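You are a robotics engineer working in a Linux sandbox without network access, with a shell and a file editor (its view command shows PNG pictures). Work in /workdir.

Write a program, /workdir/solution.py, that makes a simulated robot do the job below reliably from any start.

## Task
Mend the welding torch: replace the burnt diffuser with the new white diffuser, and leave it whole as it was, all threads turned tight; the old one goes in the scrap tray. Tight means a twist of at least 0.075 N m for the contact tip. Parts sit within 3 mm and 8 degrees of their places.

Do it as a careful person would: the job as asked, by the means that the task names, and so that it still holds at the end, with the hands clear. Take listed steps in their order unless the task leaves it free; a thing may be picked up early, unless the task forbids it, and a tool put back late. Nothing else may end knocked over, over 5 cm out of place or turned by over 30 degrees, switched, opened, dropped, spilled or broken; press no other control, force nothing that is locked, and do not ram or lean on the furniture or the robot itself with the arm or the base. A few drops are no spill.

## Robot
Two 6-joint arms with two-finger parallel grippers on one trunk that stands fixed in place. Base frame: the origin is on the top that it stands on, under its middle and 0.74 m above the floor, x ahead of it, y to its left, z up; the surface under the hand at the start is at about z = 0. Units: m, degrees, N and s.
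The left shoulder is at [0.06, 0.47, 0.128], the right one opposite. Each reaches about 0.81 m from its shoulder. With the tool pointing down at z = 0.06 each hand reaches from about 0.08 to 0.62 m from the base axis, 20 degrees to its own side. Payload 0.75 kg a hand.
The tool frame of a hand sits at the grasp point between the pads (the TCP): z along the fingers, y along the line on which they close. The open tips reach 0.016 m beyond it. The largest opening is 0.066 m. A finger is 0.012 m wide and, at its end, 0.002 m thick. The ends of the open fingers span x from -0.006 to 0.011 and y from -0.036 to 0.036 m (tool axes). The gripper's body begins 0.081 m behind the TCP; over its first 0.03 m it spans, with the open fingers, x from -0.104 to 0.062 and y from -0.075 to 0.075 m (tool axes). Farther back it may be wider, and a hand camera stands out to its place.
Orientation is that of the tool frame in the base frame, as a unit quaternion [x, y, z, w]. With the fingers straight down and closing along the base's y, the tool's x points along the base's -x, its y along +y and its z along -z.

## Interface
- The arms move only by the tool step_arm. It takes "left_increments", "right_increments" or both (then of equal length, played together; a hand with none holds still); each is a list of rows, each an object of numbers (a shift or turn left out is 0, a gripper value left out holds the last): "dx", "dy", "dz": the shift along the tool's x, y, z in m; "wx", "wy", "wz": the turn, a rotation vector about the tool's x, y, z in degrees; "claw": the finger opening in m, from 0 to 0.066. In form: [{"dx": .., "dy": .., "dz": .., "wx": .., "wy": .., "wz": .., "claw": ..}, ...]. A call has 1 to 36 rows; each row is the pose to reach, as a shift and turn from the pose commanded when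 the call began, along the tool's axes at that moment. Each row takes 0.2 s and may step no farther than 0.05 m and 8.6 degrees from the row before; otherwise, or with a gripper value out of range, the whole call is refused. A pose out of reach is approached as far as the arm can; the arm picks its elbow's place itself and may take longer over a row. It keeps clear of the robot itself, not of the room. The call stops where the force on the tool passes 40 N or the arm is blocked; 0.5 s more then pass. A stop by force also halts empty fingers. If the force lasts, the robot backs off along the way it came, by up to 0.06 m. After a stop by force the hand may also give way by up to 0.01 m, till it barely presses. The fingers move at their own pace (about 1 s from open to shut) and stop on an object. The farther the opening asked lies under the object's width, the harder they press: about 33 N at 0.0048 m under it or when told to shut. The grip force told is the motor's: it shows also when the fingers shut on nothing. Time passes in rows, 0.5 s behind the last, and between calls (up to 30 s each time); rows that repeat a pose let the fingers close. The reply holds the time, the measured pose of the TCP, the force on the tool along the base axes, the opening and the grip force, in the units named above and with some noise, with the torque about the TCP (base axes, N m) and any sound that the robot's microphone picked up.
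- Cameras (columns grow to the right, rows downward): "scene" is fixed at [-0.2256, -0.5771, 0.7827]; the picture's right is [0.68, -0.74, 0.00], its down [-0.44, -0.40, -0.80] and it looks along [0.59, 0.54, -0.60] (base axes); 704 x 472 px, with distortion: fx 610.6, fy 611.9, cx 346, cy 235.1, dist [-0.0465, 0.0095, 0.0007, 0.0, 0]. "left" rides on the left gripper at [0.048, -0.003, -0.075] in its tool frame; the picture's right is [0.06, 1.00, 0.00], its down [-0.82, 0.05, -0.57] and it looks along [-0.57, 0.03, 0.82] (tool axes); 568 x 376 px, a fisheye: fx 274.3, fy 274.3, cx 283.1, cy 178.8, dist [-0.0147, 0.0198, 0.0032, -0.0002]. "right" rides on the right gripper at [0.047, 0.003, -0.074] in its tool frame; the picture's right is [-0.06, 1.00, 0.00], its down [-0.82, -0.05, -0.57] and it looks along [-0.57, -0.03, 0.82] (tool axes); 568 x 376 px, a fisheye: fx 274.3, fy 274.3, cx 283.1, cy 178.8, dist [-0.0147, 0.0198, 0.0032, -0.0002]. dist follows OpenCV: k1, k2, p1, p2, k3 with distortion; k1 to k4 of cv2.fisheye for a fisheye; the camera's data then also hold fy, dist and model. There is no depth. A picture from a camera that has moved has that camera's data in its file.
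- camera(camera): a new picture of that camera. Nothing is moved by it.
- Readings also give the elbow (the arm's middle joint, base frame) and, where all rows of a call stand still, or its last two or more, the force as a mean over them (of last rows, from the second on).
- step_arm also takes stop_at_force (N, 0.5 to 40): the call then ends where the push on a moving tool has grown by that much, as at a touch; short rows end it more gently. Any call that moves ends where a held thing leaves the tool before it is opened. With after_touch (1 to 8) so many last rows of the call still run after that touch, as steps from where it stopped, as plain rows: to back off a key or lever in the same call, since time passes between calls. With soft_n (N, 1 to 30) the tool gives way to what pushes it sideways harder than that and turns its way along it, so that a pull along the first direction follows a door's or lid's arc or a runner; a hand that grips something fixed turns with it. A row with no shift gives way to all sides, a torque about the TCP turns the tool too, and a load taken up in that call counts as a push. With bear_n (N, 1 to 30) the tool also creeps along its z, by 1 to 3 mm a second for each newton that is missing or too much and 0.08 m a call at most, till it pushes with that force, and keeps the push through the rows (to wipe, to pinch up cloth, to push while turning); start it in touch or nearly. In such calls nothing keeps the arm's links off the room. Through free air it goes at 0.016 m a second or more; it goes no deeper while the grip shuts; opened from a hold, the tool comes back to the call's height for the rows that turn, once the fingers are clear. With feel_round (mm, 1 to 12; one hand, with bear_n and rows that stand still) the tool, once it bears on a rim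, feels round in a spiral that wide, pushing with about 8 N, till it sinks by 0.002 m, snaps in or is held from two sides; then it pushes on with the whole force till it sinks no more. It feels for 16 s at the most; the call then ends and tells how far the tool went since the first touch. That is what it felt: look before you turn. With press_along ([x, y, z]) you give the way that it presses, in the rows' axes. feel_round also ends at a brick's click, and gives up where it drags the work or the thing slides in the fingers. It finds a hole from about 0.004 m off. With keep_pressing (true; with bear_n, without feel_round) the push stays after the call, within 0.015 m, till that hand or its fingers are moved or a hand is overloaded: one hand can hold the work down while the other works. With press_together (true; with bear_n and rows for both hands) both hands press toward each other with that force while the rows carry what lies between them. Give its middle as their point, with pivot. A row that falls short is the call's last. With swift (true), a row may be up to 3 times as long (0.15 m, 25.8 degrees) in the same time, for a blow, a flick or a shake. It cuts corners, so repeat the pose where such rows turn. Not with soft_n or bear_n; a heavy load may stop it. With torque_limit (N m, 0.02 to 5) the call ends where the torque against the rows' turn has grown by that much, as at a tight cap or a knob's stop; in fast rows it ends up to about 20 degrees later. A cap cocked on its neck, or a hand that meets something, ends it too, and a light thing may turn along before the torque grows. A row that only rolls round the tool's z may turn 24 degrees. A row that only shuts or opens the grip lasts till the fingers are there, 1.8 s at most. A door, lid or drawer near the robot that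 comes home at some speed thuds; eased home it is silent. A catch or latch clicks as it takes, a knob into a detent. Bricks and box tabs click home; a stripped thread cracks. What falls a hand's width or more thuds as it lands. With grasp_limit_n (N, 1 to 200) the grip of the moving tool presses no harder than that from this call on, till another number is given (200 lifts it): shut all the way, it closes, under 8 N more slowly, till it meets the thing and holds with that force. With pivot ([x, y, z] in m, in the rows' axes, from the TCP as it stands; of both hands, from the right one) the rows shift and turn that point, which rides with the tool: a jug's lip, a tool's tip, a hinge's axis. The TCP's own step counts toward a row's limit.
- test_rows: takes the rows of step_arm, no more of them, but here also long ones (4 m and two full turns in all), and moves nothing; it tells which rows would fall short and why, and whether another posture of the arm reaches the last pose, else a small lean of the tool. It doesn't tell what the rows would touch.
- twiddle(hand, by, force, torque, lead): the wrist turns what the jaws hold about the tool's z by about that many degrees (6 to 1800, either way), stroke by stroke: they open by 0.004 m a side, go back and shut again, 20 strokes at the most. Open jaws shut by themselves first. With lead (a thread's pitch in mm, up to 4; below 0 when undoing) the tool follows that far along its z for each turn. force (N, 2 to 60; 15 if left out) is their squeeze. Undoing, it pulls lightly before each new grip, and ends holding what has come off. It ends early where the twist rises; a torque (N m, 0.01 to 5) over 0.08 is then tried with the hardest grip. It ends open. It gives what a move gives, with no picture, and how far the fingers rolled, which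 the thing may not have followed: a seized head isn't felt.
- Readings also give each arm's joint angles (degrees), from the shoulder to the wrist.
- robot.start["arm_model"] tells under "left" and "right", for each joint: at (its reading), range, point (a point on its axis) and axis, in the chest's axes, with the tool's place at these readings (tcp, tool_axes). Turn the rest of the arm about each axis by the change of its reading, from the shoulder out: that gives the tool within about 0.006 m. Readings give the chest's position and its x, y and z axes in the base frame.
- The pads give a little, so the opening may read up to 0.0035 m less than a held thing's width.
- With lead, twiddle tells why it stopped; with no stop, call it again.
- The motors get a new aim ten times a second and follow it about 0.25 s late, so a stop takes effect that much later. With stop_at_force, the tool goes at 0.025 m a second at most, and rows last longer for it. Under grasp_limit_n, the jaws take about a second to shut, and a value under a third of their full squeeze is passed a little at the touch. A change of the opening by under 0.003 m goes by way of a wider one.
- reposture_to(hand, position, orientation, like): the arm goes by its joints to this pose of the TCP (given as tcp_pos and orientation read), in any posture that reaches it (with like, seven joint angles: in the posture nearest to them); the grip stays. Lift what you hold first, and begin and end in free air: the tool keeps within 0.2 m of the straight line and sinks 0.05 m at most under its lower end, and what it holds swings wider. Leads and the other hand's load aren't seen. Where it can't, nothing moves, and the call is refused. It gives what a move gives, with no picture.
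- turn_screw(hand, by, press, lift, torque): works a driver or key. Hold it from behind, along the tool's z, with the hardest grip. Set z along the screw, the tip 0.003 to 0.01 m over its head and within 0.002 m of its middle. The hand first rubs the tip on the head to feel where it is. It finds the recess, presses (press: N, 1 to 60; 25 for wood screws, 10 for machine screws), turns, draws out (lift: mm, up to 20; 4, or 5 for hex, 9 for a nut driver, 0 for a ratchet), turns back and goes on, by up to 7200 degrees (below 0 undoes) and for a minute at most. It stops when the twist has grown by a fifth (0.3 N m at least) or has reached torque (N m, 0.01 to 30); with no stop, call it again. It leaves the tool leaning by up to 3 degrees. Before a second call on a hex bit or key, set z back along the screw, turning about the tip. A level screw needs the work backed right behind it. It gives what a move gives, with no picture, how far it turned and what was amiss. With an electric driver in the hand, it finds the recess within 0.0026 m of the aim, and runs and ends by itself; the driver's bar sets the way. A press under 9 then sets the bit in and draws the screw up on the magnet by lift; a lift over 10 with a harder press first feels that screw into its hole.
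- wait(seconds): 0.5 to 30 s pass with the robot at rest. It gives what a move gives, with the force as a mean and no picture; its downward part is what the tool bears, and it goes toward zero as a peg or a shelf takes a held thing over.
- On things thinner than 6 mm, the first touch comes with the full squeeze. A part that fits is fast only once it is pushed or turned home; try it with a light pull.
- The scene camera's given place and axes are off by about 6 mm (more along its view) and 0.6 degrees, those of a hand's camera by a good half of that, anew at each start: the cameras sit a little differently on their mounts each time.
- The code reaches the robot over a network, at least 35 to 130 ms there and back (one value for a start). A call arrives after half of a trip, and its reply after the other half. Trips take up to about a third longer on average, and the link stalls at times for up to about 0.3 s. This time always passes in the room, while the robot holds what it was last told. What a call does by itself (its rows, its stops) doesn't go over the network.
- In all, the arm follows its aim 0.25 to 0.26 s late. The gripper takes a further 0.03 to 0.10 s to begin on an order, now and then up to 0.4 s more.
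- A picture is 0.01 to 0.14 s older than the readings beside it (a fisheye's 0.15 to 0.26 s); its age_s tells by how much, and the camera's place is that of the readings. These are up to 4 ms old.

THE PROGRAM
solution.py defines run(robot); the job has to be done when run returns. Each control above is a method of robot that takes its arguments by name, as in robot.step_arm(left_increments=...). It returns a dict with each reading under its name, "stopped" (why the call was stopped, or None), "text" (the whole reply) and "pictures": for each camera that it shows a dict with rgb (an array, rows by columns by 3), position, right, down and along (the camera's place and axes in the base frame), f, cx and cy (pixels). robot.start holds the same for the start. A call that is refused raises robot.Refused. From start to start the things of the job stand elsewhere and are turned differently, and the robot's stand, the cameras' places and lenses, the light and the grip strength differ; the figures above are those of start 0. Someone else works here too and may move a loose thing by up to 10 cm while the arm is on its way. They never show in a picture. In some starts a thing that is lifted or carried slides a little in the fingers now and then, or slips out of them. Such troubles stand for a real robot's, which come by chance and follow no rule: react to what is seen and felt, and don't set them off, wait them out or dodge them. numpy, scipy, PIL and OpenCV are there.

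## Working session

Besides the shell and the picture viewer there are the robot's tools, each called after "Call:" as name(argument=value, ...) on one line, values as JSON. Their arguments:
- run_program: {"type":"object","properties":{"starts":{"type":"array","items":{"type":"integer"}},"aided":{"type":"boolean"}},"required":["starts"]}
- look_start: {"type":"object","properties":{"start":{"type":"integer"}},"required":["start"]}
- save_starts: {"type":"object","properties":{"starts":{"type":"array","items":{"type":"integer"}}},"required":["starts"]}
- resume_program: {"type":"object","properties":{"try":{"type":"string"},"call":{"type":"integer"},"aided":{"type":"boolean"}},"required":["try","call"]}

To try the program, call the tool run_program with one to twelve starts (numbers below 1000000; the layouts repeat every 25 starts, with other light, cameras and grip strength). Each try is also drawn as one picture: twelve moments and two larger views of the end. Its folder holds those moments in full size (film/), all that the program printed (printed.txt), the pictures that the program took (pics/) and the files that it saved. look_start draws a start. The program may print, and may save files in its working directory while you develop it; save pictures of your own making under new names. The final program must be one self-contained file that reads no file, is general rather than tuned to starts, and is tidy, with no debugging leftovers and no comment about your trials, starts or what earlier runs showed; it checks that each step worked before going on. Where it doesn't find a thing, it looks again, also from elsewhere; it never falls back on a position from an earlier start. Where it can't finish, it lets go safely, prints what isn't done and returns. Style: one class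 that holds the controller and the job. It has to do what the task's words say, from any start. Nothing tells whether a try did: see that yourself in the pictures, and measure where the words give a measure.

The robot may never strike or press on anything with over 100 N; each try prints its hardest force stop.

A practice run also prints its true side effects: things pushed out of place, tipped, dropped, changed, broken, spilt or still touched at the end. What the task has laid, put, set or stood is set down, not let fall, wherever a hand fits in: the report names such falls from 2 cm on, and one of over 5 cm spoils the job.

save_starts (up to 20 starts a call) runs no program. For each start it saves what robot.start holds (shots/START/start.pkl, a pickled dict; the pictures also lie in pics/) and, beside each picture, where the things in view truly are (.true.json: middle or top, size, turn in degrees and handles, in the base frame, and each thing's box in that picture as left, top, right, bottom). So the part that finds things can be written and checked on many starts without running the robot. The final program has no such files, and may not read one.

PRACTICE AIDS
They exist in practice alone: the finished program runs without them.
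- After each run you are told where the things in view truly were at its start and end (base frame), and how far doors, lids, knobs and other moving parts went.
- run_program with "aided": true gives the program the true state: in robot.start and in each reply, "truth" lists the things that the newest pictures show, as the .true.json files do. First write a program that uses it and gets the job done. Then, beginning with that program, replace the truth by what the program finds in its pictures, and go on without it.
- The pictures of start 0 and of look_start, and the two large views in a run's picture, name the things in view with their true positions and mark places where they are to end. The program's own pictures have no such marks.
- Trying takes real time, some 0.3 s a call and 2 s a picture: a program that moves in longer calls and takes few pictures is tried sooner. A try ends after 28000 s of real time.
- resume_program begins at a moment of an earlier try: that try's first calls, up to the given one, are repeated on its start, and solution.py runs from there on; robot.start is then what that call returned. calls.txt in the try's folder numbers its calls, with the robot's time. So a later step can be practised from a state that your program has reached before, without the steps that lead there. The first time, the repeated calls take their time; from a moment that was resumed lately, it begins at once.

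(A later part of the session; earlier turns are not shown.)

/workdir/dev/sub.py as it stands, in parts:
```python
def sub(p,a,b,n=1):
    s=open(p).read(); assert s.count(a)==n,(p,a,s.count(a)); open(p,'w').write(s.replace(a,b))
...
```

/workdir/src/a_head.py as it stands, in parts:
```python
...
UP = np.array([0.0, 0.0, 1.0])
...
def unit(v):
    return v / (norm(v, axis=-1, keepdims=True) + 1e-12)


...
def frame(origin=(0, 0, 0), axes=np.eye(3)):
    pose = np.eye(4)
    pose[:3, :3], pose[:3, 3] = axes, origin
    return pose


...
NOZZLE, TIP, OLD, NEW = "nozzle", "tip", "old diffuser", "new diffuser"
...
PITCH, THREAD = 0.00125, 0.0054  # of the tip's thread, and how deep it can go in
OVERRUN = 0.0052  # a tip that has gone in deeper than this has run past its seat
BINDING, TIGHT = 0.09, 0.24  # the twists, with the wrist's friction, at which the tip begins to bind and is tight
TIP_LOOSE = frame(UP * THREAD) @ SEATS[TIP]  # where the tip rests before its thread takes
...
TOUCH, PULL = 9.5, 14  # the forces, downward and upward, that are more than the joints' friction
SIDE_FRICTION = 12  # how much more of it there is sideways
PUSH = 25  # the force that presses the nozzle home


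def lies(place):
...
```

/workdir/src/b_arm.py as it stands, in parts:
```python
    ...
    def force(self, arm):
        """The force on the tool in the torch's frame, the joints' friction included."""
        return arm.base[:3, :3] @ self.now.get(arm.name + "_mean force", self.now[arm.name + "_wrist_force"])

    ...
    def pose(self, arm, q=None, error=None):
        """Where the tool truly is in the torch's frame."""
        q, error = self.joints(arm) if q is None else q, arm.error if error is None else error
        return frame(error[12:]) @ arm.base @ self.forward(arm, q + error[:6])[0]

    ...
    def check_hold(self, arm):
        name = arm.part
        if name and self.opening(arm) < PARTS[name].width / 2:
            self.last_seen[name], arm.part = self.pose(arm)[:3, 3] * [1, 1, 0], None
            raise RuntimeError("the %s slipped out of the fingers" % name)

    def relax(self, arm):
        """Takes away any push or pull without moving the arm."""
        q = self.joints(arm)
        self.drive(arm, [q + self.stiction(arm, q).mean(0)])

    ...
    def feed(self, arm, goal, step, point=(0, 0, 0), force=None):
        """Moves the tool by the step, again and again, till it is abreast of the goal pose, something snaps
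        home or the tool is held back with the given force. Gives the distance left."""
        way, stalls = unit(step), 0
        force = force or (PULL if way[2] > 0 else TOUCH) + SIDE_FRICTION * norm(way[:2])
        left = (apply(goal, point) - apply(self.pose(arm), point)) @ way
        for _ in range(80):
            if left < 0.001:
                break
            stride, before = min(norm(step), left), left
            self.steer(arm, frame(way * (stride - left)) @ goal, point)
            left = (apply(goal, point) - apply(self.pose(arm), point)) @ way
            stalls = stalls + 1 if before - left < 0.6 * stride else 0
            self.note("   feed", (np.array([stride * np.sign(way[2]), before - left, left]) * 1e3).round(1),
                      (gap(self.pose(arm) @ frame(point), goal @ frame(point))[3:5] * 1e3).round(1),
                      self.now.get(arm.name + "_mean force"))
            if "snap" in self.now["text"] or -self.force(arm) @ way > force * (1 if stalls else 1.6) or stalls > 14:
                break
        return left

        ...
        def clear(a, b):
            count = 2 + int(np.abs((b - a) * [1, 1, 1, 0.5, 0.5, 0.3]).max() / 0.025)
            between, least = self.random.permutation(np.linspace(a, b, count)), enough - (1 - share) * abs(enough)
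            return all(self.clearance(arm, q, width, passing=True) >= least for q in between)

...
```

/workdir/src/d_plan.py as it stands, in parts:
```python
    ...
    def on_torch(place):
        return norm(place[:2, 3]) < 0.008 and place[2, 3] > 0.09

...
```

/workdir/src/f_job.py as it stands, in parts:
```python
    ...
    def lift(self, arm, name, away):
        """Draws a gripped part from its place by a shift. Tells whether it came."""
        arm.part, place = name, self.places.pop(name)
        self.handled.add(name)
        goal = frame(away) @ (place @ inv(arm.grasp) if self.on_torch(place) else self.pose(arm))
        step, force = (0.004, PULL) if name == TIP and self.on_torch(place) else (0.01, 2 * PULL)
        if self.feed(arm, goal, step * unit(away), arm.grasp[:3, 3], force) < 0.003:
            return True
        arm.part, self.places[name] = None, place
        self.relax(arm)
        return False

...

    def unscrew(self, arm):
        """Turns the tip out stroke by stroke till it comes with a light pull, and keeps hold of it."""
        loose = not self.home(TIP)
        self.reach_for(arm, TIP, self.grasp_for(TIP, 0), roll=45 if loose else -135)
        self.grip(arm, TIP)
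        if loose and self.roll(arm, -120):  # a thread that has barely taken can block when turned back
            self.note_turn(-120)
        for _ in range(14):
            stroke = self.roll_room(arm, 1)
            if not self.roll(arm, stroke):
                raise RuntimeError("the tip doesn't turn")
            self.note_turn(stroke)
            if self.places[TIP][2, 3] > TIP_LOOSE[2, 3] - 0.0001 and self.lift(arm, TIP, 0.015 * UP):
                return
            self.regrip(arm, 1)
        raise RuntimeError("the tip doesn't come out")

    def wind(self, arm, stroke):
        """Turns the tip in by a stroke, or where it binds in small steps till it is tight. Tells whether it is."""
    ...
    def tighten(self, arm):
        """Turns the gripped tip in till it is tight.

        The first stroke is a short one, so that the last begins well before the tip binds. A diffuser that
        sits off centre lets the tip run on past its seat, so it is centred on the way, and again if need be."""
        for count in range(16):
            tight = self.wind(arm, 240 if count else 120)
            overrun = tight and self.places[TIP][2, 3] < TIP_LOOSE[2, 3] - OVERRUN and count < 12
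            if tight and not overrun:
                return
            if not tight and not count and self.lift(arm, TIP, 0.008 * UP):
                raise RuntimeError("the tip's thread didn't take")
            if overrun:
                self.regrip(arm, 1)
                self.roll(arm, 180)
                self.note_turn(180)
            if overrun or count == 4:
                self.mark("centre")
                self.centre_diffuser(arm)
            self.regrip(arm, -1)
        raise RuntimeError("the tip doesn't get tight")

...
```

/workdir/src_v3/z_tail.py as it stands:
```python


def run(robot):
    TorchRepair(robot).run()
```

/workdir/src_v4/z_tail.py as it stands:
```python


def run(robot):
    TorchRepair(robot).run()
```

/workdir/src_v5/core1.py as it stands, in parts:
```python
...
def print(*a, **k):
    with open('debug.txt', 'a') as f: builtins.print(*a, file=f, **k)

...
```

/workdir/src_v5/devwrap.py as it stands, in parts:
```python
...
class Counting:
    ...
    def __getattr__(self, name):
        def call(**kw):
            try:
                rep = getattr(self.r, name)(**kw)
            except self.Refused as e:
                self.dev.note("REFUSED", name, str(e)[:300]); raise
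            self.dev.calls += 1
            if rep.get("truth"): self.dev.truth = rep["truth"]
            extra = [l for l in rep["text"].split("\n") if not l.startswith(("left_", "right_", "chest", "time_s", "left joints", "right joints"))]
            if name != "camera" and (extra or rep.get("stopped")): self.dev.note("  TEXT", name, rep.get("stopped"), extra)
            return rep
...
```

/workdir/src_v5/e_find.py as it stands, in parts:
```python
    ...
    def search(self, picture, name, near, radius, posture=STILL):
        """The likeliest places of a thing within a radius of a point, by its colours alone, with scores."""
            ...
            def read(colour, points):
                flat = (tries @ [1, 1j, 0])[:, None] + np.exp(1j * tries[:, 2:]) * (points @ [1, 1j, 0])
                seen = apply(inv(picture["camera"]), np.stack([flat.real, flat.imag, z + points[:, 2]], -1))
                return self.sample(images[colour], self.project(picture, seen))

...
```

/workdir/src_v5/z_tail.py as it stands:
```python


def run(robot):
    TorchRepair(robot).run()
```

View /workdir/runs/043_start19/film.png

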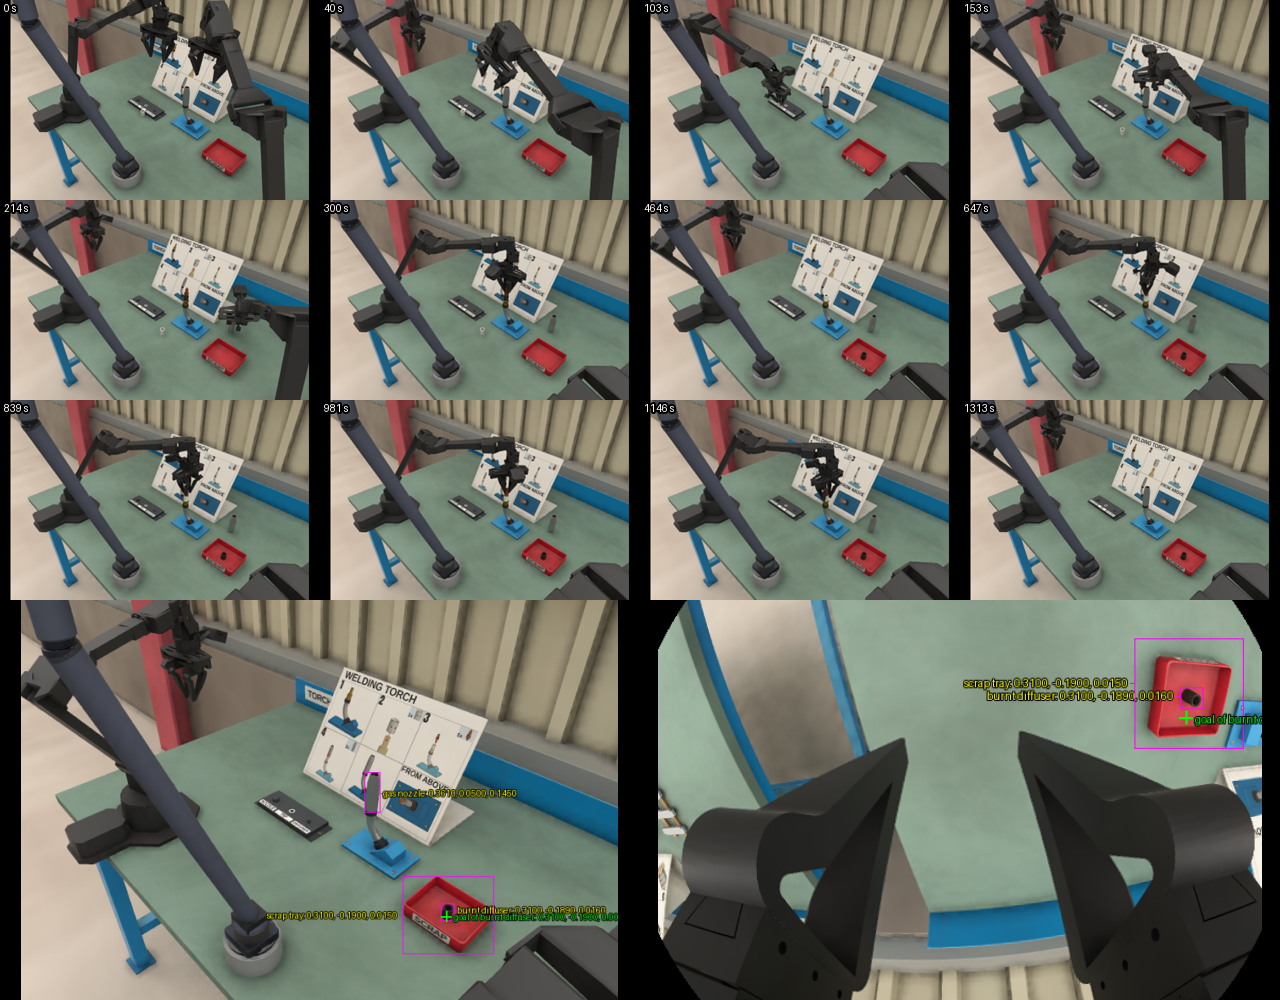

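```bash
cd /workdir && sed -i 's/("left_", "right_", "chest", "time_s", "left joints", "right joints")/("left_", "right_", "chest", "time_s", "left joints", "right joints", "stops so far")/' src/devwrap.py && grep -vE "TEXT (step_arm|wait|reposture_to) None \['stops so far[^']*'\]$" runs/043_start19/debug.txt > /tmp/d19.txt; awk '/MARK screw/{f=1} f' /tmp/d19.txt | grep -vE "line up|edges|refine" | cut -c1-210 | head -150
```

```text
[303 457s] MARK screw call 303 cpu 62
[303 457s] travel right 0 0 0.85 1.0 [ 14. -33. 114.   1.  99.  14.]
[304 464s] travel left 0 0 0.85 1.0 [ 55.  40.  31.  -2. 111. 115.]
[307 470s] locate tip 32 35 [ 0.1  0.2 -0. ] [-0.3  0.   0.8]
[307 470s] LOOK 26 left True tcp [ -1.   -1.2 221.5] err [ 2.7 -0.1  0.2  1.4 -1.5 -0.6]
[307 470s]       TRUE tip [ -1.  -2. 213.] tilt 0 yaw 150.0 | mine-true (array([-0.4,  0.1,  0.3]), 0.1)
[307 470s]    settle [ 0.1  -0.08  0.16] [-2.87  4.39 -0.39]
[308 471s]    settle [-0.36 -0.28 -0.2 ] [ 0.24 -0.33  3.59]
[309 472s]    settle [ 0.55  0.26 -0.2 ] [-0.47  1.27 -2.42]
[310 473s]    settle [-0.14 -0.14  0.12] [ 0.54 -0.37  2.08]
[311 474s]    settle [0.11 0.06 0.12] [ 0.44  0.22 -0.02]
[312 476s]    feed [-10.   12.2  16.8] [ 0.1 -0.5] [5.56, -8.06, 3.44]
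[313 477s]    feed [-10.   12.    4.8] [ 0.5 -0.8] [7.99, -11.58, 3.07]
[314 478s]    feed [-4.8  4.9 -0.1] [-0.2 -0. ] [8.04, -11.93, 3.7]
[315 479s]    feed [-4.   4.  14.9] [ 0.4 -1. ] [8.51, -12.52, 3.53]
[316 480s]    feed [-4.   3.3 11.5] [-0.7  1. ] [4.04, -5.87, 2.76]
[317 482s]    feed [-4.   4.   7.6] [-0.3  0.5] [2.48, -3.16, 0.37]
[318 483s]    feed [-4.   1.5  6.1] [-0.4 -0.1] [5.53, -7.95, 10.41]
[318 483s] rim -0.9
[319 484s]    feed [5.  3.3 1.7] [ 0.4 -0.2] [-0.44, 0.18, -1.33]
[320 485s]    feed [1.7 0.7 1. ] [ 0.5 -0.7] [-2.88, 3.87, -4.18]
[321 486s]    feed [ 1.   1.7 -0.7] [-1.2  1.5] [0.14, -0.99, -1.34]
[323 487s] locate tip 24 36 [ 0.1 -0.   0. ] [-0.3 -0.1  0.2]
[323 487s] locate tip 26 36 [ 0. -0.  0.] [-0.4 -0.1  0.3]
[323 487s] locate tip 25 36 [ 0. -0.  0.] [-0.2 -0.1  4.6]
[323 487s] locate tip 25 37 [0. 0. 0.] [-0.1 -0.1  9.1]
[323 487s] locate tip 25 36 [0. 0. 0.] [ 0.2 -0.  13.4]
[323 487s] locate tip 8 41 [-0.  0.  0.] [ 0.  -0.1  1.7]
[323 487s] locate tip 8 43 [-0.1  0.  -0. ] [-0.   0.3  0.2]
[323 487s] LOOK 27 left True tcp [ -3.    1.8 185.5] err [ 2.7 -0.1  0.2  1.3 -1.5 -0.6]
[323 487s]       TRUE tip [ -3.   1. 177.] tilt 1 yaw 150.0 | mine-true (array([-0.3,  0. ,  1.1]), 1.1)
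[323 487s]    settle [0.83 0.71 0.05] [ 3.   -0.68 -2.14]
[324 489s]    settle [-0.1   0.52  0.23] [ 0.03  0.34 -0.21]
[325 490s]    feed [-3.   4.3 10. ] [ 0.9 -1.1] [-2.34, 3.47, -0.17]
[326 492s]    feed [-3.   3.2  6.8] [0.3 0.1] [-8.64, 11.96, -3.75]
[327 493s]    feed [-3.   0.2  6.6] [0.2 0.1] [3.93, -6.72, 10.1]
[328 497s] wind 120 False -4.8 0.029
[329 498s]    feed [ 4.  -0.1  7.2] [0.2 1.5] [8.38, -13.7, 2.33]
[330 500s]    feed [4.  0.  7.2] [0.3 1.6] [11.13, -18.43, 0.15]
[331 501s]    feed [ 4.  -0.   7.2] [0.3 1.6] [10.99, -18.38, -8.2]
[332 502s]    feed [ 4.  -0.1  7.3] [0.3 1.6] [15.84, -25.34, -4.62]
[333 503s]    feed [4.  0.1 7.2] [0.3 1.6] [17.12, -29.37, -10.46]
[334 503s]   TEXT step_arm stopped in row 3 (left hand): the force on the tool passed its limit at 40 N (the readings are from after the stop); the commanded pose is now the measured one ['stops so far: 2, the 
[336 506s] trouble the left arm was stopped
[339 510s]    feed [12.   0.1 44.9] [-0.1  0.2] [-7.95, 11.23, -22.47]
[342 512s] MARK screw call 342 cpu 64
[342 512s] travel left 0 0 0.85 -0.25 [ 55.  40.  31.  -2. 111. 115.]
[343 512s]   TEXT step_arm stopped in row 17 (left hand): the force on the tool passed its limit at 40 N (the readings are from after the stop); the commanded pose is now the measured one ['stops so far: 3, the
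[345 518s] trouble the left arm was stopped
[348 521s]    feed [12.   0.2 44.8] [-0.1  0.3] [-7.66, 10.67, -21.56]
[351 524s] MARK screw call 351 cpu 64
[351 524s] travel left 0 0 0.85 0.5 [ 55.  40.  31.  -2. 111. 115.]
[354 526s] locate tip 10 32 [ 0.  -0.1 -0. ] [-1.3 -0.3 -0.5]
[354 526s] locate tip 15 33 [-0.1 -0.1 -0. ] [ -0.9   0.5 -14.9]
[354 526s] locate tip 16 34 [-0.1 -0.1 -0. ] [ -0.7   0.5 -10.7]
[354 526s] locate tip 15 34 [-0.1 -0.1 -0. ] [-0.4  0.5 -6.6]
[354 526s] locate tip 17 34 [-0.1 -0.  -0. ] [-0.2  0.5 -2.4]
[354 526s] locate tip 17 34 [-0.1 -0.  -0. ] [0.1 0.5 1.8]
[354 526s] locate tip 17 34 [-0.1  0.  -0. ] [0.3 0.5 6. ]
[354 526s] LOOK 28 left True tcp [  0.6  -0.5 192.9] err [ 2.7 -0.1  0.1  1.3 -1.5 -0.6]
[354 526s]       TRUE tip [  0.   0. 168.] tilt 0 yaw 146.0 | mine-true (array([-0.1, -0.8, 17.5]), 3.6)
[354 526s]    settle [-2.92 -2.14 -0.17] [-3.38  2.12 27.35]
[355 526s]   TEXT step_arm stopped in row 3 (left hand): the force on the tool passed its limit at 40 N (the readings are from after the stop); the commanded pose is now the measured one ['stops so far: 4, the 
[357 529s] trouble the left arm was stopped
[360 532s]    feed [12.   0.2 44.8] [-0.1  0.2] [-9.44, 13.32, -24.57]
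[363 535s] MARK screw call 363 cpu 65
[363 535s] travel left 0 0 0.85 0.97 [ 55.  40.  31.  -2. 111. 114.]
[365 537s] trouble the tip slipped out of the fingers
[367 538s]   TEXT step_arm stopped in row 1 (left hand): the held thing left the tool; the commanded pose is now the measured one ['stops so far: 4, the hardest at 40 N', 'stopped in row 1 (left hand): the held
[369 540s] trouble the left arm was stopped
[372 543s] travel left 0 0 0.85 1.0 [ 57.  36.  33.  -1. 113.  57.]
[375 547s] LOOK 29 left True tcp [-28.8   1.1 246.7] err [ 2.7 -0.2  0.1  1.4 -1.4 -0.6]
[375 547s] search tip [(0.67, [73.0, 25.0]), (0.27, [64.0, 156.0]), (0.56, [90.0, -15.0]), (0.65, [74.0, -20.0]), (0.28, [66.0, -149.0])]
[375 547s] locate tip 9 29 [-0.  -0.  19.5] [2.1 0.2 0.3]
[375 547s] locate tip 4 21 [  0.   -0.  -21.9] [2.9 0.4 0.5]
[375 547s] locate tip 0 11 [ 0.2  0.1 15.4] [ 7.1  2.  -0.5]
[375 547s] locate tip 0 1 [ 0.3 -0.1  5.3] [ 4.7 -3.5  0.1]
[375 547s] locate tip 4 30 [ 0.   0.  -6.3] [-0.1 -0.5 -0. ]
[375 547s] locate tip 5 28 [-0.   0.   3.7] [-1.3  0.5 -0.2]
[375 547s] locate tip 0 11 [0. 0. 0.] [0. 0. 0.]
[375 547s] locate tip 0 5 [0.2 0.  9.4] [ 1.6 -3.1  1.4]
[375 547s] locate tip 38 44 [-0.   0.  -3.4] [0.1 0.2 4.6]
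[375 547s] locate tip 38 44 [-0.   0.  -3.7] [-0.2  0.2  0.5]
[375 547s] locate tip 38 44 [-0.  -0.  -4.1] [-0.5  0.2 -3.7]
[375 547s] tour tip 0.78 [  0.1   0.2 144.6]
[375 547s] MARK screw call 375 cpu 66
[375 547s] travel left 0 0 0.85 1.0 [ 54.  39.  32.  -1. 110.  51.]
[378 550s] LOOK 30 left True tcp [  2.3   1.2 221.9] err [ 2.6 -0.1  0.1  1.4 -1.4 -0.6]
[378 550s]    settle [-0.61 -0.22 -0.11] [-2.22 -1.02 -0.25]
[379 551s]    settle [-0.86 -1.07  0.  ] [-2.25  1.52 14.98]
[380 552s]    settle [-0.62 -0.93 -0.1 ] [ 2.82 -5.37  1.99]
[381 554s]    settle [ 1.84  0.19 -0.21] [ 0.97  0.41 -5.89]
[382 555s]    settle [1.48 0.05 0.22] [ 0.82 -0.08 -2.14]
[383 556s]    settle [ 0.98 -0.11 -0.06] [-0.08 -0.08  5.92]
[384 557s]    settle [ 0.31 -0.57 -0.01] [ 0.85 -1.25 -0.33]
[386 560s]    feed [-12.   13.4  31. ] [ 0.8 -1.5] [9.03, -12.44, 4.37]
[387 561s]    feed [-12.  13.  18.] [ 0.4 -1. ] [9.01, -12.64, 4.67]
[388 562s]    feed [-12.   15.7   2.2] [ 0.8 -0.4] [6.49, -9.0, 3.27]
[389 563s]    feed [-2.2  7.4 -5.1] [ 0.3 -1.4] [6.53, -9.18, 3.21]
[391 564s] LOOK 31 left True tcp [ -0.1   1.  171.4] err [ 2.7 -0.1 -0.   1.3 -1.4 -0.6]
[391 564s]    settle [-0.51 -0.88  0.14] [ 0.28 -0.86  5.21]
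[392 566s]    settle [-0.44 -0.82  0.14] [ 0.2  -0.9   2.09]
[393 567s]    settle [ 0.03 -0.49 -0.41] [-0.35  0.25 -3.24]
[394 568s]    settle [-0.1  -0.72 -0.13] [0.29 0.12 0.06]
[395 569s] grip tip 0.014
[396 574s] wind 120 False -68.8 0.016
[397 575s]    feed [4. 0. 8.] [2.5 1.3] [-8.18, 8.28, -16.99]
[402 581s]    settle [-0.48 -0.36  0.88] [ 1.57  0.78 -1.21]
[403 582s]    settle [-0.44  0.06 -0.26] [ 0.19  1.   -0.81]
[404 583s]    settle [-0.89  0.11  0.08] [-0.2  -0.67  0.83]
[405 584s] grip tip 0.014
[407 595s] wind 240 False -128.2 0.003
[411 602s]    settle [-0.95  0.01  0.77] [ 2.64 -0.01  0.13]
[412 603s]    settle [-0.28 -0.06 -0.24] [-0.06  0.41  0.33]
[413 604s] grip tip 0.014
[415 615s] wind 240 False -127.1 0.057
[419 620s]    settle [-0.48 -0.37 -0.02] [ 1.37 -0.23 -1.78]
[420 622s]    settle [-0.4   0.08 -0.22] [-0.21  0.31 -0.5 ]
[421 623s] grip tip 0.014
[423 632s] wind 240 False -127.3 0.02
[427 638s]    settle [-0.49 -0.23  0.41] [ 1.73  0.12 -2.91]
[428 639s]    settle [-0.2   0.35 -0.42] [-0.33  1.13 -1.84]
[429 640s]    settle [-0.46  0.25 -0.12] [ 0.08  0.39 -0.51]
[430 641s] grip tip 0.014
[432 652s] wind 240 False -127.2 0.038
[432 652s] MARK centre call 432 cpu 66
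[436 656s]    feed [-12.   10.2  15.7] [-0.6  0.1] [4.17, -5.76, 2.71]
[437 658s]    feed [-12.   11.4   4.3] [ 0.8 -0.7] [3.83, -6.04, 2.66]
[438 659s]    feed [-4.3  1.   3.3] [-1.  -0.2] [2.5, -3.77, 2.24]
[439 660s]    feed [-3.3  7.6 -4.3] [-0.5 -0.4] [4.33, -6.13, 2.56]
[441 662s] pinch 0.0178 [ 1.39 -0.65  6.09]
[444 666s] pinch 0.018 [ 1.71 -0.56  6.71]
[453 677s] pinch 0.0182 [ 1.43 -0.68  7.87]
[463 689s]    feed [12.  16.4  5.2] [-0.7 -0.1] [-4.04, 6.45, -3.55]
[464 690s]    feed [ 5.2  8.4 -3.2] [0.1 0.5] [-4.0, 6.55, -3.99]
[464 690s]    settle [ 0.56  0.18 -0.41] [ 0.05  0.53 -3.17]
[465 692s]    settle [ 0.7   0.16 -0.11] [ 0.15  0.96 -2.97]
[466 693s]    settle [ 0.17 -0.    0.29] [ 0.58 -0.43  2.46]
[467 694s]    settle [ 0.23  0.18 -0.12] [ 0.06 -0.33  1.98]
[468 695s] grip tip 0.014
[472 700s]    feed [-12.   14.3   9.3] [ 0.1 -0.6] [5.33, -7.21, 2.59]
[473 701s]    feed [-9.3  9.6 -0.3] [-0.1  0.1] [4.85, -6.53, 2.58]
[482 711s] pinch 0.0176 [ 2.01 -0.4   7.9 ]
[487 717s] pinch 0.0178 [ 1.82 -0.39  8.2 ]
[496 727s]    feed [12.  11.5 13.4] [-0.1 -1. ] [-3.2, 4.34, -3.53]
[497 728s]    feed [12.  11.5  1.9] [-0.4 -0.5] [-2.97, 4.49, -3.65]
[498 730s]    feed [1.9 1.7 0.2] [-0.  -0.6] [-3.0, 4.83, -3.94]
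[498 730s]    settle [ 0.08  0.04 -0.03] [-0.02 -0.59  0.2 ]
[499 731s] grip tip 0.014
[503 737s]    settle [-0.18  0.12  0.87] [ 2.44 -0.34  0.72]
```

```bash
cd /workdir && awk '/MARK nozzle/{f=1} /MARK unscrew/{f=0} f' /tmp/d19.txt | cut -c1-200 | head -50
```

```text
[62 124s] MARK nozzle call 62 cpu 34
[62 124s] carry nozzle right 33 0.75 [ 101. -178.    0.]
[62 124s] travel left 1 0 0.85 1.0 [-12. -33. 114.  -1. 101.  -9.]
[63 137s] travel right 0 0 0.85 1.0 [-60.  30.  47.   1.  70.   4.]
[66 144s] refine right 191 199 58 64 [0.21 0.2  0.15] [ 1.1 -0.6 -0.8]
[66 144s] LOOK 9 right True tcp [ -5.   -0.6 260.1] err [-4.8 -0.2  0.2 -1.   0.  -4.5]
[66 144s]    settle [ 0.1  -0.48 -0.04] [ 4.35 -0.57  1.86]
[67 145s]    settle [-0.09  0.09 -0.08] [ 1.15 -2.01 -0.86]
[68 146s]    settle [ 0.   -0.05  0.37] [-2.04  0.13 -0.05]
[69 148s]    settle [ 0.4  -0.52 -0.48] [ 1.03  1.   -1.19]
[70 149s]    feed [-12.   12.1  96. ] [-0.7 -0.1] [4.24, 6.06, 4.07]
[71 150s]    feed [-12.   15.2  80.9] [-0.3  0.5] [7.29, 12.33, 3.79]
[72 151s]    feed [-12.   12.   68.9] [ 0.9 -0.1] [6.8, 11.78, 3.28]
[73 152s]    feed [-12.   13.   55.8] [-0.5  1.4] [3.83, 5.7, 3.1]
[74 153s]    feed [-12.   14.4  41.4] [0.1 0.4] [3.68, 5.51, 2.83]
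[75 155s]    feed [-12.   12.2  29.3] [1.5 0.3] [3.24, 5.49, 2.34]
[76 156s]    feed [-12.   16.6  12.6] [0.1 1.5] [3.51, 6.25, 1.92]
[77 157s]    feed [-12.    9.8   2.8] [-0.4 -0.9] [-1.8, -3.56, 0.6]
[78 158s]    feed [-2.8  6.3 -3.4] [0.4 0.5] [-0.62, -1.24, 1.38]
[80 159s] refine right 323 366 132 175 [-0.11  0.03  0.01] [-0.6 -0.1  1.2]
[80 159s] LOOK 10 right True tcp [ -0.1  -1.  150.6] err [-4.8  0.  -0.2 -1.   0.2 -4.5]
[80 159s]    settle [ 0.85 -0.63 -0.02] [-0.55 -0.08  4.29]
[81 161s]    settle [ 1.69 -0.88 -0.37] [0.91 2.15 5.52]
[82 162s]    settle [ 1.14 -0.79 -0.33] [0.3  0.21 1.39]
[83 163s]    settle [ 0.43 -0.42 -0.39] [-1.04 -2.34 -3.33]
[84 164s]    settle [ 0.08 -0.05 -0.43] [0.65 1.16 2.95]
[85 165s]    settle [ 0.18 -0.1   0.03] [0.14 1.66 1.57]
[86 166s]    settle [-0.56  0.03 -0.54] [ 0.64 -1.06 -0.86]
[88 169s] grip nozzle 0.0263
[89 170s]    feed [ 10.    0.6 106.4] [1.3 2.1] [-1.81, -3.19, -13.41]
[90 171s]    feed [ 10.    0.1 106.3] [1.3 2. ] [-1.33, -2.85, -12.39]
[91 172s]    feed [ 10.    3.  103.3] [0.8 1.3] [-2.76, -5.87, -15.05]
[92 173s]    feed [ 10.    0.3 103. ] [0.7 1.1] [6.81, 11.71, -5.59]
[93 174s]    feed [ 10.    0.2 102.8] [0.7 1.5] [5.23, 8.92, -14.04]
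[94 176s]    feed [ 10.    0.9 101.9] [0.8 1.4] [5.12, 8.4, -15.85]
[95 177s]    feed [ 10.    1.4 100.5] [0.8 1.4] [5.91, 9.58, -12.72]
[96 178s]    feed [10.   1.5 99. ] [0.5 1.1] [7.1, 12.69, -11.91]
[97 178s]   TEXT step_arm stopped in row 3 (right hand): the arm was blocked; the commanded pose is now the measured one ['stops so far: 1', 'stopped in row 3 (right hand): the arm was blocked; the co
[99 181s] trouble the right arm was stopped
[103 184s]   TEXT step_arm None ['heard: pop', 'stops so far: 1']
[103 185s]    feed [12.  11.3 83.7] [0.4 0.8] [-2.61, -5.39, -4.83]
[104 186s]    feed [12.  10.3 73.4] [0.5 0.5] [-2.66, -5.87, -4.64]
[105 187s]    feed [12.  12.2 61.2] [0.8 0.1] [-3.38, -5.95, -4.9]
[106 188s]    feed [12.   9.3 51.9] [0.4 0. ] [-3.0, -4.83, -5.52]
[107 190s]    feed [12.  13.1 38.8] [0.4 0.5] [-3.15, -5.72, -5.27]
[108 191s]    feed [12.   7.6 31.2] [-0.2  0.9] [-2.5, -4.16, -5.65]
[109 192s]    feed [12.  13.3 17.9] [0. 1.] [-2.11, -4.76, -5.96]
[110 193s]    feed [12.  14.9  3. ] [0.3 0.7] [-6.09, -10.62, -6.43]
[111 194s]    feed [ 3.   3.9 -0.9] [0.6 0.2] [-6.66, -11.47, -6.92]
[113 196s] travel right 1 0 0.85 1.0 [-41.  16.  97.   2.  33.   4.]
```

```bash
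cd /workdir; cat > dev/pulls.py <<'EOF'
import glob,re,sys,numpy as np
rows=[]
for d in sorted(sum((glob.glob(f'runs/{r}_start*') for r in sys.argv[1:]),[])):
    seq=[];prev='';mark=''
    def flush():
        if seq:
            st=[s for s in seq if s[1]<0.6*abs(s[0])]
            rows.append((max(np.linalg.norm(s[3]) for s in seq),d[5:],mark,tag,np.sign(seq[0][0]),len(seq),len(st),max(seq,key=lambda s:np.linalg.norm(s[3]))))
            seq.clear()
    for l in open(d+'/debug.txt'):
        m=re.search(r'feed \[([^\]]*)\] \[([^\]]*)\] \[([^\]]*)\]',l)
        if m:
            a=[float(x) for x in m[1].split()]; f=[float(x) for x in m[3].split(',')]
            if seq and np.sign(seq[-1][0])!=np.sign(a[0]): flush()
            if not seq: tag=prev
            seq.append((a[0],a[1],[float(x) for x in m[2].split()],f))
        elif 'TEXT' not in l:
            flush(); prev=' '.join(l.split()[2:4])
            if 'MARK' in l: mark=l.split()[3]
rows.sort(key=lambda r:-r[0])
for r in rows[:45]: print('%.0f'%r[0],*r[1:])
print(len(rows))
print('free moves:',sorted([round(r[0]) for r in rows if r[6]==0])[-15:])
EOF
python3 dev/pulls.py 040 041 042 043; grep -n "def note_place" -A22 src/*.py; grep -n "def seated\|def on_torch\|def home" -A6 src/*.py
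```

```text
36 043_start19 screw wind 120 1.0 5 5 (4.0, 0.1, [0.3, 1.6], [17.12, -29.37, -10.46])
33 040_start72 surveyed settle [ -1.0 4 1 (-3.4, 0.3, [-0.5, 0.4], [1.99, 2.24, 33.28])
32 040_start49 screw wind 120 1.0 4 4 (4.0, -0.1, [0.4, 1.3], [18.36, -26.37, -0.12])
29 043_start19 screw trouble the 1.0 1 1 (12.0, 0.2, [-0.1, 0.2], [-9.44, 13.32, -24.57])
26 043_start19 screw trouble the 1.0 1 1 (12.0, 0.1, [-0.1, 0.2], [-7.95, 11.23, -22.47])
26 040_start52 new settle [ -1.0 15 7 (-3.0, 0.1, [0.4, 0.1], [-10.3, -23.32, 3.93])
25 043_start19 screw trouble the 1.0 1 1 (12.0, 0.2, [-0.1, 0.3], [-7.66, 10.67, -21.56])
24 040_start72 screw wind 120 1.0 3 3 (4.0, 0.1, [0.2, 1.0], [9.5, -16.05, -14.87])
23 040_start58 screw wind 120 1.0 3 3 (4.0, 0.1, [-0.3, 1.3], [7.1, -16.38, -15.17])
23 041_start62 new settle [ -1.0 16 10 (-3.0, -0.0, [0.0, -0.3], [-10.61, -19.33, 7.59])
23 040_start50 new settle [-0.83 -1.0 22 16 (-3.0, 0.0, [-0.2, -0.1], [-8.15, -19.3, 9.96])
23 042_start77 new settle [-0.48 -1.0 9 3 (-3.0, 0.1, [1.3, -0.7], [-8.07, -16.53, 14.12])
23 040_start59 screw settle [-0.14 -1.0 6 1 (-4.0, 0.1, [1.4, -1.9], [-0.34, -0.44, 22.69])
22 041_start66 screw wind 120 1.0 3 3 (4.0, 0.1, [0.2, 0.4], [-5.52, 10.2, -19.28])
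22 042_start80 new settle [0.13 -1.0 6 6 (-3.0, 0.0, [0.2, -0.5], [-10.58, 18.33, 7.26])
22 041_start62 screw wind 120 1.0 3 3 (4.0, 0.1, [-0.2, 1.1], [9.17, -12.69, -15.84])
22 041_start65 screw wind 120 1.0 3 3 (4.0, 0.1, [1.0, 0.5], [3.39, -14.84, -15.68])
22 041_start69 screw wind 120 1.0 2 2 (4.0, 0.0, [0.1, 1.8], [-3.45, 2.73, -21.38])
22 040_start50 screw wind 120 1.0 2 2 (4.0, 1.0, [0.5, 0.8], [-0.03, -2.7, -21.63])
22 041_start60 new settle [-0.18 -1.0 17 8 (-3.0, 0.0, [0.2, -0.2], [-6.72, -16.77, 12.11])
22 042_start73 screw wind 120 1.0 2 2 (4.0, 0.9, [0.7, 0.7], [-0.73, -2.97, -21.31])
21 040_start49 nozzle settle [ -1.0 8 2 (-3.0, 0.3, [-1.3, 2.1], [-0.23, 2.29, 21.3])
21 043_start5 new settle [-0.03 -1.0 9 7 (-3.0, 0.0, [1.1, -1.7], [-11.09, 18.2, 1.03])
21 043_start12 screw wind 120 1.0 5 5 (4.0, 0.0, [0.8, 0.6], [6.43, -8.5, -18.47])
21 043_start5 screw wind 120 1.0 2 2 (4.0, 0.2, [-1.7, 0.2], [0.15, -3.21, -20.95])
21 040_start53 screw wind 120 1.0 2 2 (4.0, 0.1, [0.5, 0.8], [-2.79, 3.11, -20.48])
21 043_start19 screw wind 120 1.0 1 1 (4.0, 0.0, [2.5, 1.3], [-8.18, 8.28, -16.99])
20 040_start55 new settle [ -1.0 25 18 (-3.0, 1.1, [0.3, 0.1], [-9.78, 17.58, -1.11])
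20 041_start70 screw wind 120 1.0 2 2 (4.0, 0.0, [0.2, 0.8], [-3.01, 3.71, -19.32])
20 040_start57 screw wind 120 1.0 1 1 (4.0, 0.1, [-1.6, -0.6], [-3.26, -8.99, -17.19])
20 043_start9 new grip new 1.0 5 1 (1.0, -4.9, [0.8, 0.9], [6.43, 18.53, -1.17])
20 041_start67 screw wind 120 1.0 2 2 (4.0, 0.1, [0.5, 0.5], [-2.5, 2.5, -19.3])
19 042_start74 nozzle settle [ -1.0 8 1 (-3.0, 0.1, [-1.2, 1.6], [-2.54, 1.83, 19.14])
19 043_start1 new trouble the 1.0 4 0 (12.0, 11.2, [0.5, 1.7], [4.96, 18.49, 1.04])
19 042_start74 new settle [-0.42 -1.0 14 9 (-3.0, -0.2, [0.2, -0.7], [-9.3, -15.91, 4.85])
19 042_start81 screw wind 120 1.0 2 2 (4.0, 0.2, [-0.2, 0.9], [3.11, -4.54, -18.2])
19 041_start67 surveyed settle [0.36 -1.0 8 4 (-3.0, -0.0, [-0.8, 2.4], [1.53, -8.13, 17.04])
19 040_start52 screw wind 120 1.0 2 2 (4.0, 0.1, [0.3, 1.5], [-1.04, -0.3, -18.81])
19 043_start19 nozzle grip nozzle 1.0 8 8 (10.0, 1.5, [0.5, 1.1], [7.1, 12.69, -11.91])
19 043_start9 screw wind 120 1.0 2 2 (4.0, 0.1, [0.1, 1.1], [-3.47, 5.45, -17.55])
19 041_start64 new settle [-0.48 -1.0 24 17 (-3.0, -0.0, [-0.3, -0.8], [5.48, 15.63, 8.64])
19 041_start68 new settle [-0.26 -1.0 3 2 (-3.0, 0.0, [0.1, -0.2], [8.59, -13.19, 9.99])
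19 042_start74 screw settle [-0.28 -1.0 7 2 (-6.3, 7.2, [-0.2, -0.4], [10.39, -14.69, 4.76])
19 040_start55 nozzle grip nozzle 1.0 12 2 (10.0, 2.6, [1.8, 2.2], [-1.75, -1.69, -18.44])
19 041_start63 nozzle grip nozzle 1.0 12 2 (10.0, 2.7, [1.4, 2.8], [-0.8, -2.31, -18.43])
1439
free moves: [16, 16, 16, 16, 17, 17, 17, 17, 17, 17, 17, 17, 18, 18, 19]
src/e_find.py:139:    def note_place(self, name, place):
src/e_find.py-140-        self.places[name], self.last_seen[name] = place, place[:3, 3] * [1, 1, 0]
src/e_find.py-141-
src/e_find.py-142-    def seated(self, name):
src/e_find.py-143-        """Tells whether a part is on the torch, home or not."""
src/e_find.py-144-        return name in self.places and self.on_torch(self.places[name])
src/e_find.py-145-
src/e_find.py-146-    def home(self, name):
src/e_find.py-147-        return self.seated(name) and self.places[name][2, 3] < PARTS[name].seat + 0.003
src/e_find.py-148-
src/e_find.py-149-    @staticmethod
src/e_find.py-150-    def table_grid(arm):
src/e_find.py-151-        return apply(arm.base, [(x, y, 0) for y in (0.1, -0.15, 0.33) for x in (0.3, 0.16, 0.44)])
src/e_find.py-152-
src/e_find.py-153-    def tour(self, name):
src/e_find.py-154-        """Gives pictures, and the points that they aim at, of where a thing was last and then of all the table."""
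src/e_find.py-155-        targets = [(self.last_seen[name], 2)] if name in self.last_seen else []
src/e_find.py-156-        for target, count in targets + [(target, 1) for target in self.table_grid(self.arms[0])]:
src/e_find.py-157-            arms = sorted(self.arms, key=lambda arm: norm(target - self.shoulder(arm)) + 0.3 * bool(arm.part))
src/e_find.py-158-            for arm in arms[:count]:
src/e_find.py-159-                for picture in self.views(arm, [target], 0.33):
src/e_find.py-160-                    yield picture, target
src/e_find.py-161-
src/d_plan.py:45:    def on_torch(place):
src/d_plan.py-46-        return norm(place[:2, 3]) < 0.008 and place[2, 3] > 0.09
src/d_plan.py-47-
src/d_plan.py-48-    def can_slide(self, name, place):
src/d_plan.py-49-        """Tells whether a loose part could be slid to a place without meeting anything or falling off an edge."""
src/d_plan.py-50-        part = PARTS[name]
src/d_plan.py-51-        middle = apply(place, UP * part.length / 2)
--
src/e_find.py:142:    def seated(self, name):
src/e_find.py-143-        """Tells whether a part is on the torch, home or not."""
src/e_find.py-144-        return name in self.places and self.on_torch(self.places[name])
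src/e_find.py-145-
src/e_find.py:146:    def home(self, name):
src/e_find.py-147-        return self.seated(name) and self.places[name][2, 3] < PARTS[name].seat + 0.003
src/e_find.py-148-
src/e_find.py-149-    @staticmethod
src/e_find.py-150-    def table_grid(arm):
src/e_find.py-151-        return apply(arm.base, [(x, y, 0) for y in (0.1, -0.15, 0.33) for x in (0.3, 0.16, 0.44)])
src/e_find.py-152-
```

```bash
cd /workdir && cp -r src src_v6 && cat > /tmp/ed.py <<'EOF'
exec(open('/workdir/dev/sub.py').read())
sub(A, '''PUSH = 25  # the force that presses the nozzle home
''', '''PUSH = 25  # the force that presses the nozzle home
STRAIN = 31  # the force, in whatever direction, at which a move gives up
''')
sub(B, '''            if "snap" in self.now["text"] or -self.force(arm) @ way > force * (1 if stalls else 1.6) or stalls > 14:
                break
''', '''            held = -self.force(arm) @ way > force * (1 if stalls else 1.6) or norm(self.force(arm)) > STRAIN
            if held or stalls > 14 or "snap" in self.now["text"]:
                break
''')
sub(F, '''        step, force = (0.004, PULL) if name == TIP and self.on_torch(place) else (0.01, 2 * PULL)
        if self.feed(arm, goal, step * unit(away), arm.grasp[:3, 3], force) < 0.003:
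''', '''        if self.feed(arm, goal, 0.01 * unit(away), arm.grasp[:3, 3], 2 * PULL) < 0.003:
''')
sub(F, '''    def unscrew(self, arm):
''', '''    def turns_in(self):
        return (TIP_LOOSE[2, 3] - self.places[TIP][2, 3]) / PITCH

    def draw_tip(self, arm, height):
        """Pulls lightly at the gripped tip, straight up. Tells whether it came out of its thread."""
        self.relax(arm)
        if self.feed(arm, frame(UP * height) @ self.pose(arm), 0.004 * UP, arm.grasp[:3, 3]) > 0.003:
            self.relax(arm)
            return False
        arm.part = TIP
        self.handled.add(TIP)
        del self.places[TIP]
        self.check_hold(arm)
        return True

    def unscrew(self, arm):
''')
sub(F, '''            if self.places[TIP][2, 3] > TIP_LOOSE[2, 3] - 0.0001 and self.lift(arm, TIP, 0.015 * UP):
''', '''            if self.turns_in() < 0.1 and self.draw_tip(arm, 0.015):
''')
sub(F, '''            tight = self.wind(arm, 240 if count else 120)
            overrun = tight and self.places[TIP][2, 3] < TIP_LOOSE[2, 3] - OVERRUN and count < 12
            if tight and not overrun:
                return
            if not tight and not count and self.lift(arm, TIP, 0.008 * UP):
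''', '''            tight = self.wind(arm, 240 if round(3 * self.turns_in()) % 2 else 120)
            overrun = tight and self.turns_in() > OVERRUN and count < 11
            if tight and not overrun:
                return
            if not tight and not count and self.draw_tip(arm, 0.008):
''')
sub(F, '''            if overrun or count == 4:
''', '''            if overrun or round(3 * self.turns_in()) == 9:
''')
sub(A, '''OVERRUN = 0.0052  # a tip that has gone in deeper than this has run past its seat
''', '''OVERRUN = 4.16  # a tip that has gone in by more turns than this has run past its seat
''')
EOF
python3 /tmp/ed.py && grep -n "handled" src/*.py | grep -v devwrap; sed -n '/def with_head/,/def look/p' src/c_vision.py | head -60; sed -n '/    def look/,$p' src/e_find.py src/c_vision.py | head -150
```

```text
src/a_head.py:220:        self.handled = set()  # the parts that have been picked up
src/e_find.py:123:        if norm(near[:2]) < 0.025 and name in self.handled:
src/f_job.py:48:            self.handled.add(name)
src/f_job.py:57:        self.handled.add(name)
src/f_job.py:237:        self.handled.add(TIP)
    def look(self, arm):
        """Takes a picture and corrects from it the arm's error estimate and the held part's place in the hand."""
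        self.now = self.robot.wait(seconds=0.5)
        self.check_hold(arm)
        picture = self.develop(arm, self.robot.camera(camera=arm.name)["pictures"][arm.name])
        moved, arm.seen_at = min(np.abs(self.joints(arm) - arm.seen_at).max(), 1), self.joints(arm)
        wander = np.repeat([0.0007 + 0.0026 * moved, 0, 0.0002 + 0.0008 * moved], [6, 6, 3])
        arm.covariance = arm.covariance + np.diag(wander ** 2)
        if arm.part:
            picture["camera"] = self.camera(arm)
            self.follow_grasp(arm, picture)
        picture["sure"] = arm.tied and self.refine(arm, picture)
        picture["camera"] = self.camera(arm)
        return picture

    def views(self, arm, targets, distance):
        """Looks at each place on the table in turn, from the near side and from the far side."""
        for target, heading in product(targets, (0, 180)):
            reach = target - self.shoulder(arm)
            azimuth = np.degrees(np.arctan2(reach[1], reach[0]))
            back = frame(-apply(arm.mount, distance * unit(np.array([0, -0.4, 1]))))
            for tilt in (0, 10, 20, 30, 40):
                q = self.solve(arm, tool(target, azimuth, tilt) @ spin(azimuth - heading) @ back)
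                if q is not None and q[2] > 0.5 and self.clearance(arm, q, 0.066) > 3:
                    self.go(arm, q, None if arm.part else 0.066)
                    yield self.look(arm)
                    break

    def likeness(self, picture, name, colour):
        """For each pixel, from -1 to 1, whether it has the colour rather than that of what is known there."""
        seen, shows = tones(picture["smooth"]), ~picture["hidden"]
        green = seen[shows][:, 1] - seen[shows][:, ::2].max(1)
        table = np.median(seen[shows][green >= np.percentile(green, 80)], axis=0)
        numbers, drawn = self.draw(picture, self.in_view(picture["camera"], **{name: None}))
        known = tones([d.colour or colour for d in drawn])[numbers]
        step, change = tones(colour) - known, seen - table + tones(TABLE) - known
        size = np.maximum(norm(step, axis=2), 1e-3)
        along = (change * step).sum(2) / size ** 2
        astray = norm(change - along[..., None] * step, axis=2) / size
        likeness = np.clip(2 * along - 1, -1, 1) * np.exp(-(astray / 1.2) ** 2) * (shows & (size > 0.1))
        likeness[[0, -1]] = likeness[:, [0, -1]] = 0
        return np.float32(likeness)

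    def probes(self, pieces, posture):
        """Points just inside some pieces, and points round their foot."""
        corners = apply(posture, np.vstack([p.points for p in pieces]))
        low, high = corners.min(0), corners.max(0)
        points = self.random.uniform(low, high, (1000, 3))
        depths = outside(pieces, apply(inv(posture), points))
        half, ring = (high - low)[:2] / 2, lathe([(1, 0)]).points[:, :2]
        ring = ring / np.abs(ring).max(1, keepdims=True) * (half + np.clip(0.3 * half.min(), 0.004, 0.02))
        around = np.c_[ring + (low + high)[:2] / 2, np.full(len(ring), low[2])]
        return points[np.abs(depths + 0.0017) < 0.0013][:40], around

    def search(self, picture, name, near, radius, posture=STILL):
        """The likeliest places of a thing within a radius of a point, by its colours alone, with scores."""
        solids = [p for p in shape(name, posture) if p.colour and p.planes is not None]
        cues = {colour: self.probes([p for p in solids if p.colour == colour], posture) for colour in
                dict.fromkeys(p.colour for p in solids)} or {PAPER: LEAFLET_RIM}
        if name == NOZZLE and not lies(posture):
            cues = {HOLE: NOZZLE_MOUTH}
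        images = {colour: self.likeness(picture, name, colour) for colour in cues}
        size = min(0.2, norm(np.ptp(np.vstack([inside for inside, _ in cues.values()]), axis=0)[:2]))

        def heights(tries):
            levels = product((0.003, 0.004, 0.008, 0.014) if name in PARTS else (), (-0.006, 0.006))
            return np.max([0 * tries[:, 0]] + [z * (self.distances(np.c_[tries[:, :2] + aside, np.full(
                len(tries), z - 0.0005)], only=("base", "tray")) < 0) for z, aside in levels], axis=0)

        def scores(tries):
            def read(colour, points):
                flat = (tries @ [1, 1j, 0])[:, None] + np.exp(1j * tries[:, 2:]) * (points @ [1, 1j, 0])
                seen = apply(inv(picture["camera"]), np.stack([flat.real, flat.imag, z + points[:, 2]], -1))
                return self.sample(images[colour], self.project(picture, seen))

            z = heights(tries)[:, None]
            if name == "leaflet":
                paper, table = (read(PAPER, points) for points in LEAFLET_RIM)
                return 2.6 * np.clip(np.minimum(paper, -table), 0, 0.5).sum(1) / (15 + (paper * table != 0).sum(1))
            return np.mean([0.6 * read(colour, inside).mean(1) - 0.4 * read(colour, around).mean(1)
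                            for colour, (inside, around) in cues.items()], axis=0)

        span = [radius, radius, 0.7 if name == "leaflet" else np.pi]
        tries = np.r_[near[:2], 0] + self.random.uniform(-1, 1, (32000, 3)) * span
        on_table = np.abs(apply(inv(self.arms[0].base), tries * [1, 1, 0])[:, :2] - [0.31, 0]) < [0.28, 0.64]
        tries = tries[on_table.all(1)]
        marks, found = scores(tries), []
        for _ in range(5):
            best = tries[np.argmax(marks)]
            marks[norm((tries - best) * [1, 1, size / 2 * (name not in PARTS)], axis=1) < max(0.4 * size, 0.015)] = -1
            for scale in (0.12, 0.05, 0.02):
                close = np.vstack([best, best + self.random.normal(size=(500, 3)) * scale * [size, size, span[2]]])
                best = close[np.argmax(scores(close))]
            place = frame((*best[:2], heights(best[None])[0])) @ spin(np.degrees(best[2])) @ posture
            found.append((scores(best[None])[0], place))
        self.note("search", name, [(round(float(s), 2), (p[:2, 3] * 1e3).round().tolist()) for s, p in found])
        return sorted(found, key=lambda pair: -pair[0])

    def make_out(self, picture, name, near, radius):
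        """The place near a point at which a picture best shows a thing, and how well, from 0 to 1."""
        if name == "leaflet":
            return self.search(picture, name, near, radius)[0][::-1]
        expected = [self.places[name]] if name in self.places else []
        if name == "tray":
            place = self.search(picture, name, near, radius)[0][1]
            return max((self.locate(picture, name, guess, guess, (0, 0, 0.1, 0.008, 0.008, 0))
                        for guess in expected + [place, place @ spin(90)]), key=lambda fit: fit[1])
        part, fits = PARTS[name], []
        middle = frame(UP * part.length / 2)
        guesses = [place for posture in [STILL] * (name != TIP) + [LYING[name]]
                   for score, place in self.search(picture, name, near, radius, posture)[:4] if score > 0.2]
        if name in (NOZZLE, TIP):
            guesses += [place @ middle @ spin(180, 1) @ inv(middle) for place in guesses if lies(place)]
        for place in guesses + [place for place in expected if not self.on_torch(place)]:
            shift = max(0.0025, 0.06 * part.length * lies(place))
            doubt = (0.005, 0.005, 0.25 * lies(place), shift, shift, 0.0015)
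            place, share = self.locate(picture, name, place, frame((place @ middle)[:3, 3]), doubt)
            if self.distances((place @ middle)[None, :3, 3], [name])[0] > part.width / 2 - 0.005:
                fits.append((place, share + 0.1 * (name == NOZZLE and lies(place))))  # one side mirrors its shadow
        if norm(near[:2]) < 0.025 and name in self.handled:
            tipping, turning = 0.03 if name == NOZZLE else 0.004, 0.3 * (name == TIP)
            fits.append(self.locate_along(picture, name, SEATS[name], STEM_TOP - part.seat, tipping, turning))
        for at in expected:  # less has to show of a part that is where it should be
            fits = [(place, share + 0.12 * (norm((place - at) @ middle[:, 3]) < 0.012)) for place, share in fits]
        return max(fits, key=lambda fit: fit[1], default=(None, 0))

    def spot(self, picture, name, near, radius):
        """Notes a thing's place if the picture shows it, and forgets it if not. Tells whether it shows."""
        place, score = self.make_out(picture, name, near, radius)
        self.places.pop(name, None)
        if score > SEEN:
            self.note_place(name, place)
            self.note("spotted", name, round(score, 2), (place[:3, 3] * 1e3).round(1), place[:3, 2].round(2))
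        return score > SEEN

    def note_place(self, name, place):
        self.places[name], self.last_seen[name] = place, place[:3, 3] * [1, 1, 0]

    def seated(self, name):
        """Tells whether a part is on the torch, home or not."""
        return name in self.places and self.on_torch(self.places[name])

    def home(self, name):
        return self.seated(name) and self.places[name][2, 3] < PARTS[name].seat + 0.003

    @staticmethod
    def table_grid(arm):
        return apply(arm.base, [(x, y, 0) for y in (0.1, -0.15, 0.33) for x in (0.3, 0.16, 0.44)])

    def tour(self, name):
```

```bash
cd /workdir && (python3 dev/mock.py 19 > /tmp/m1.txt 2>&1 & python3 dev/mock.py 5 > /tmp/m2.txt 2>&1; wait); tail -3 /tmp/m1.txt /tmp/m2.txt; python3 dev/build.py dev
```

```text
1705 lines
tail: option used in invalid context -- 3
```

```bash
cat /tmp/m1.txt /tmp/m2.txt | tail -n 12
```

```text
19 ok  sim 764s calls 548 pics 31 cpu 26 worst 0.34 (451, 'left', array([ 0.002, -0.001,  0.148])) | new l 15 1.05;noz l 15 0.25;old r 25 0.69;new r 25 0.43
5 ok  sim 755s calls 544 pics 31 cpu 19 worst -0.11 (435, 'right', array([-0.   ,  0.004,  0.148])) | noz r 15 0.26;old l 42 0.78;new l 25 0.63;old r 0 0.03
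```

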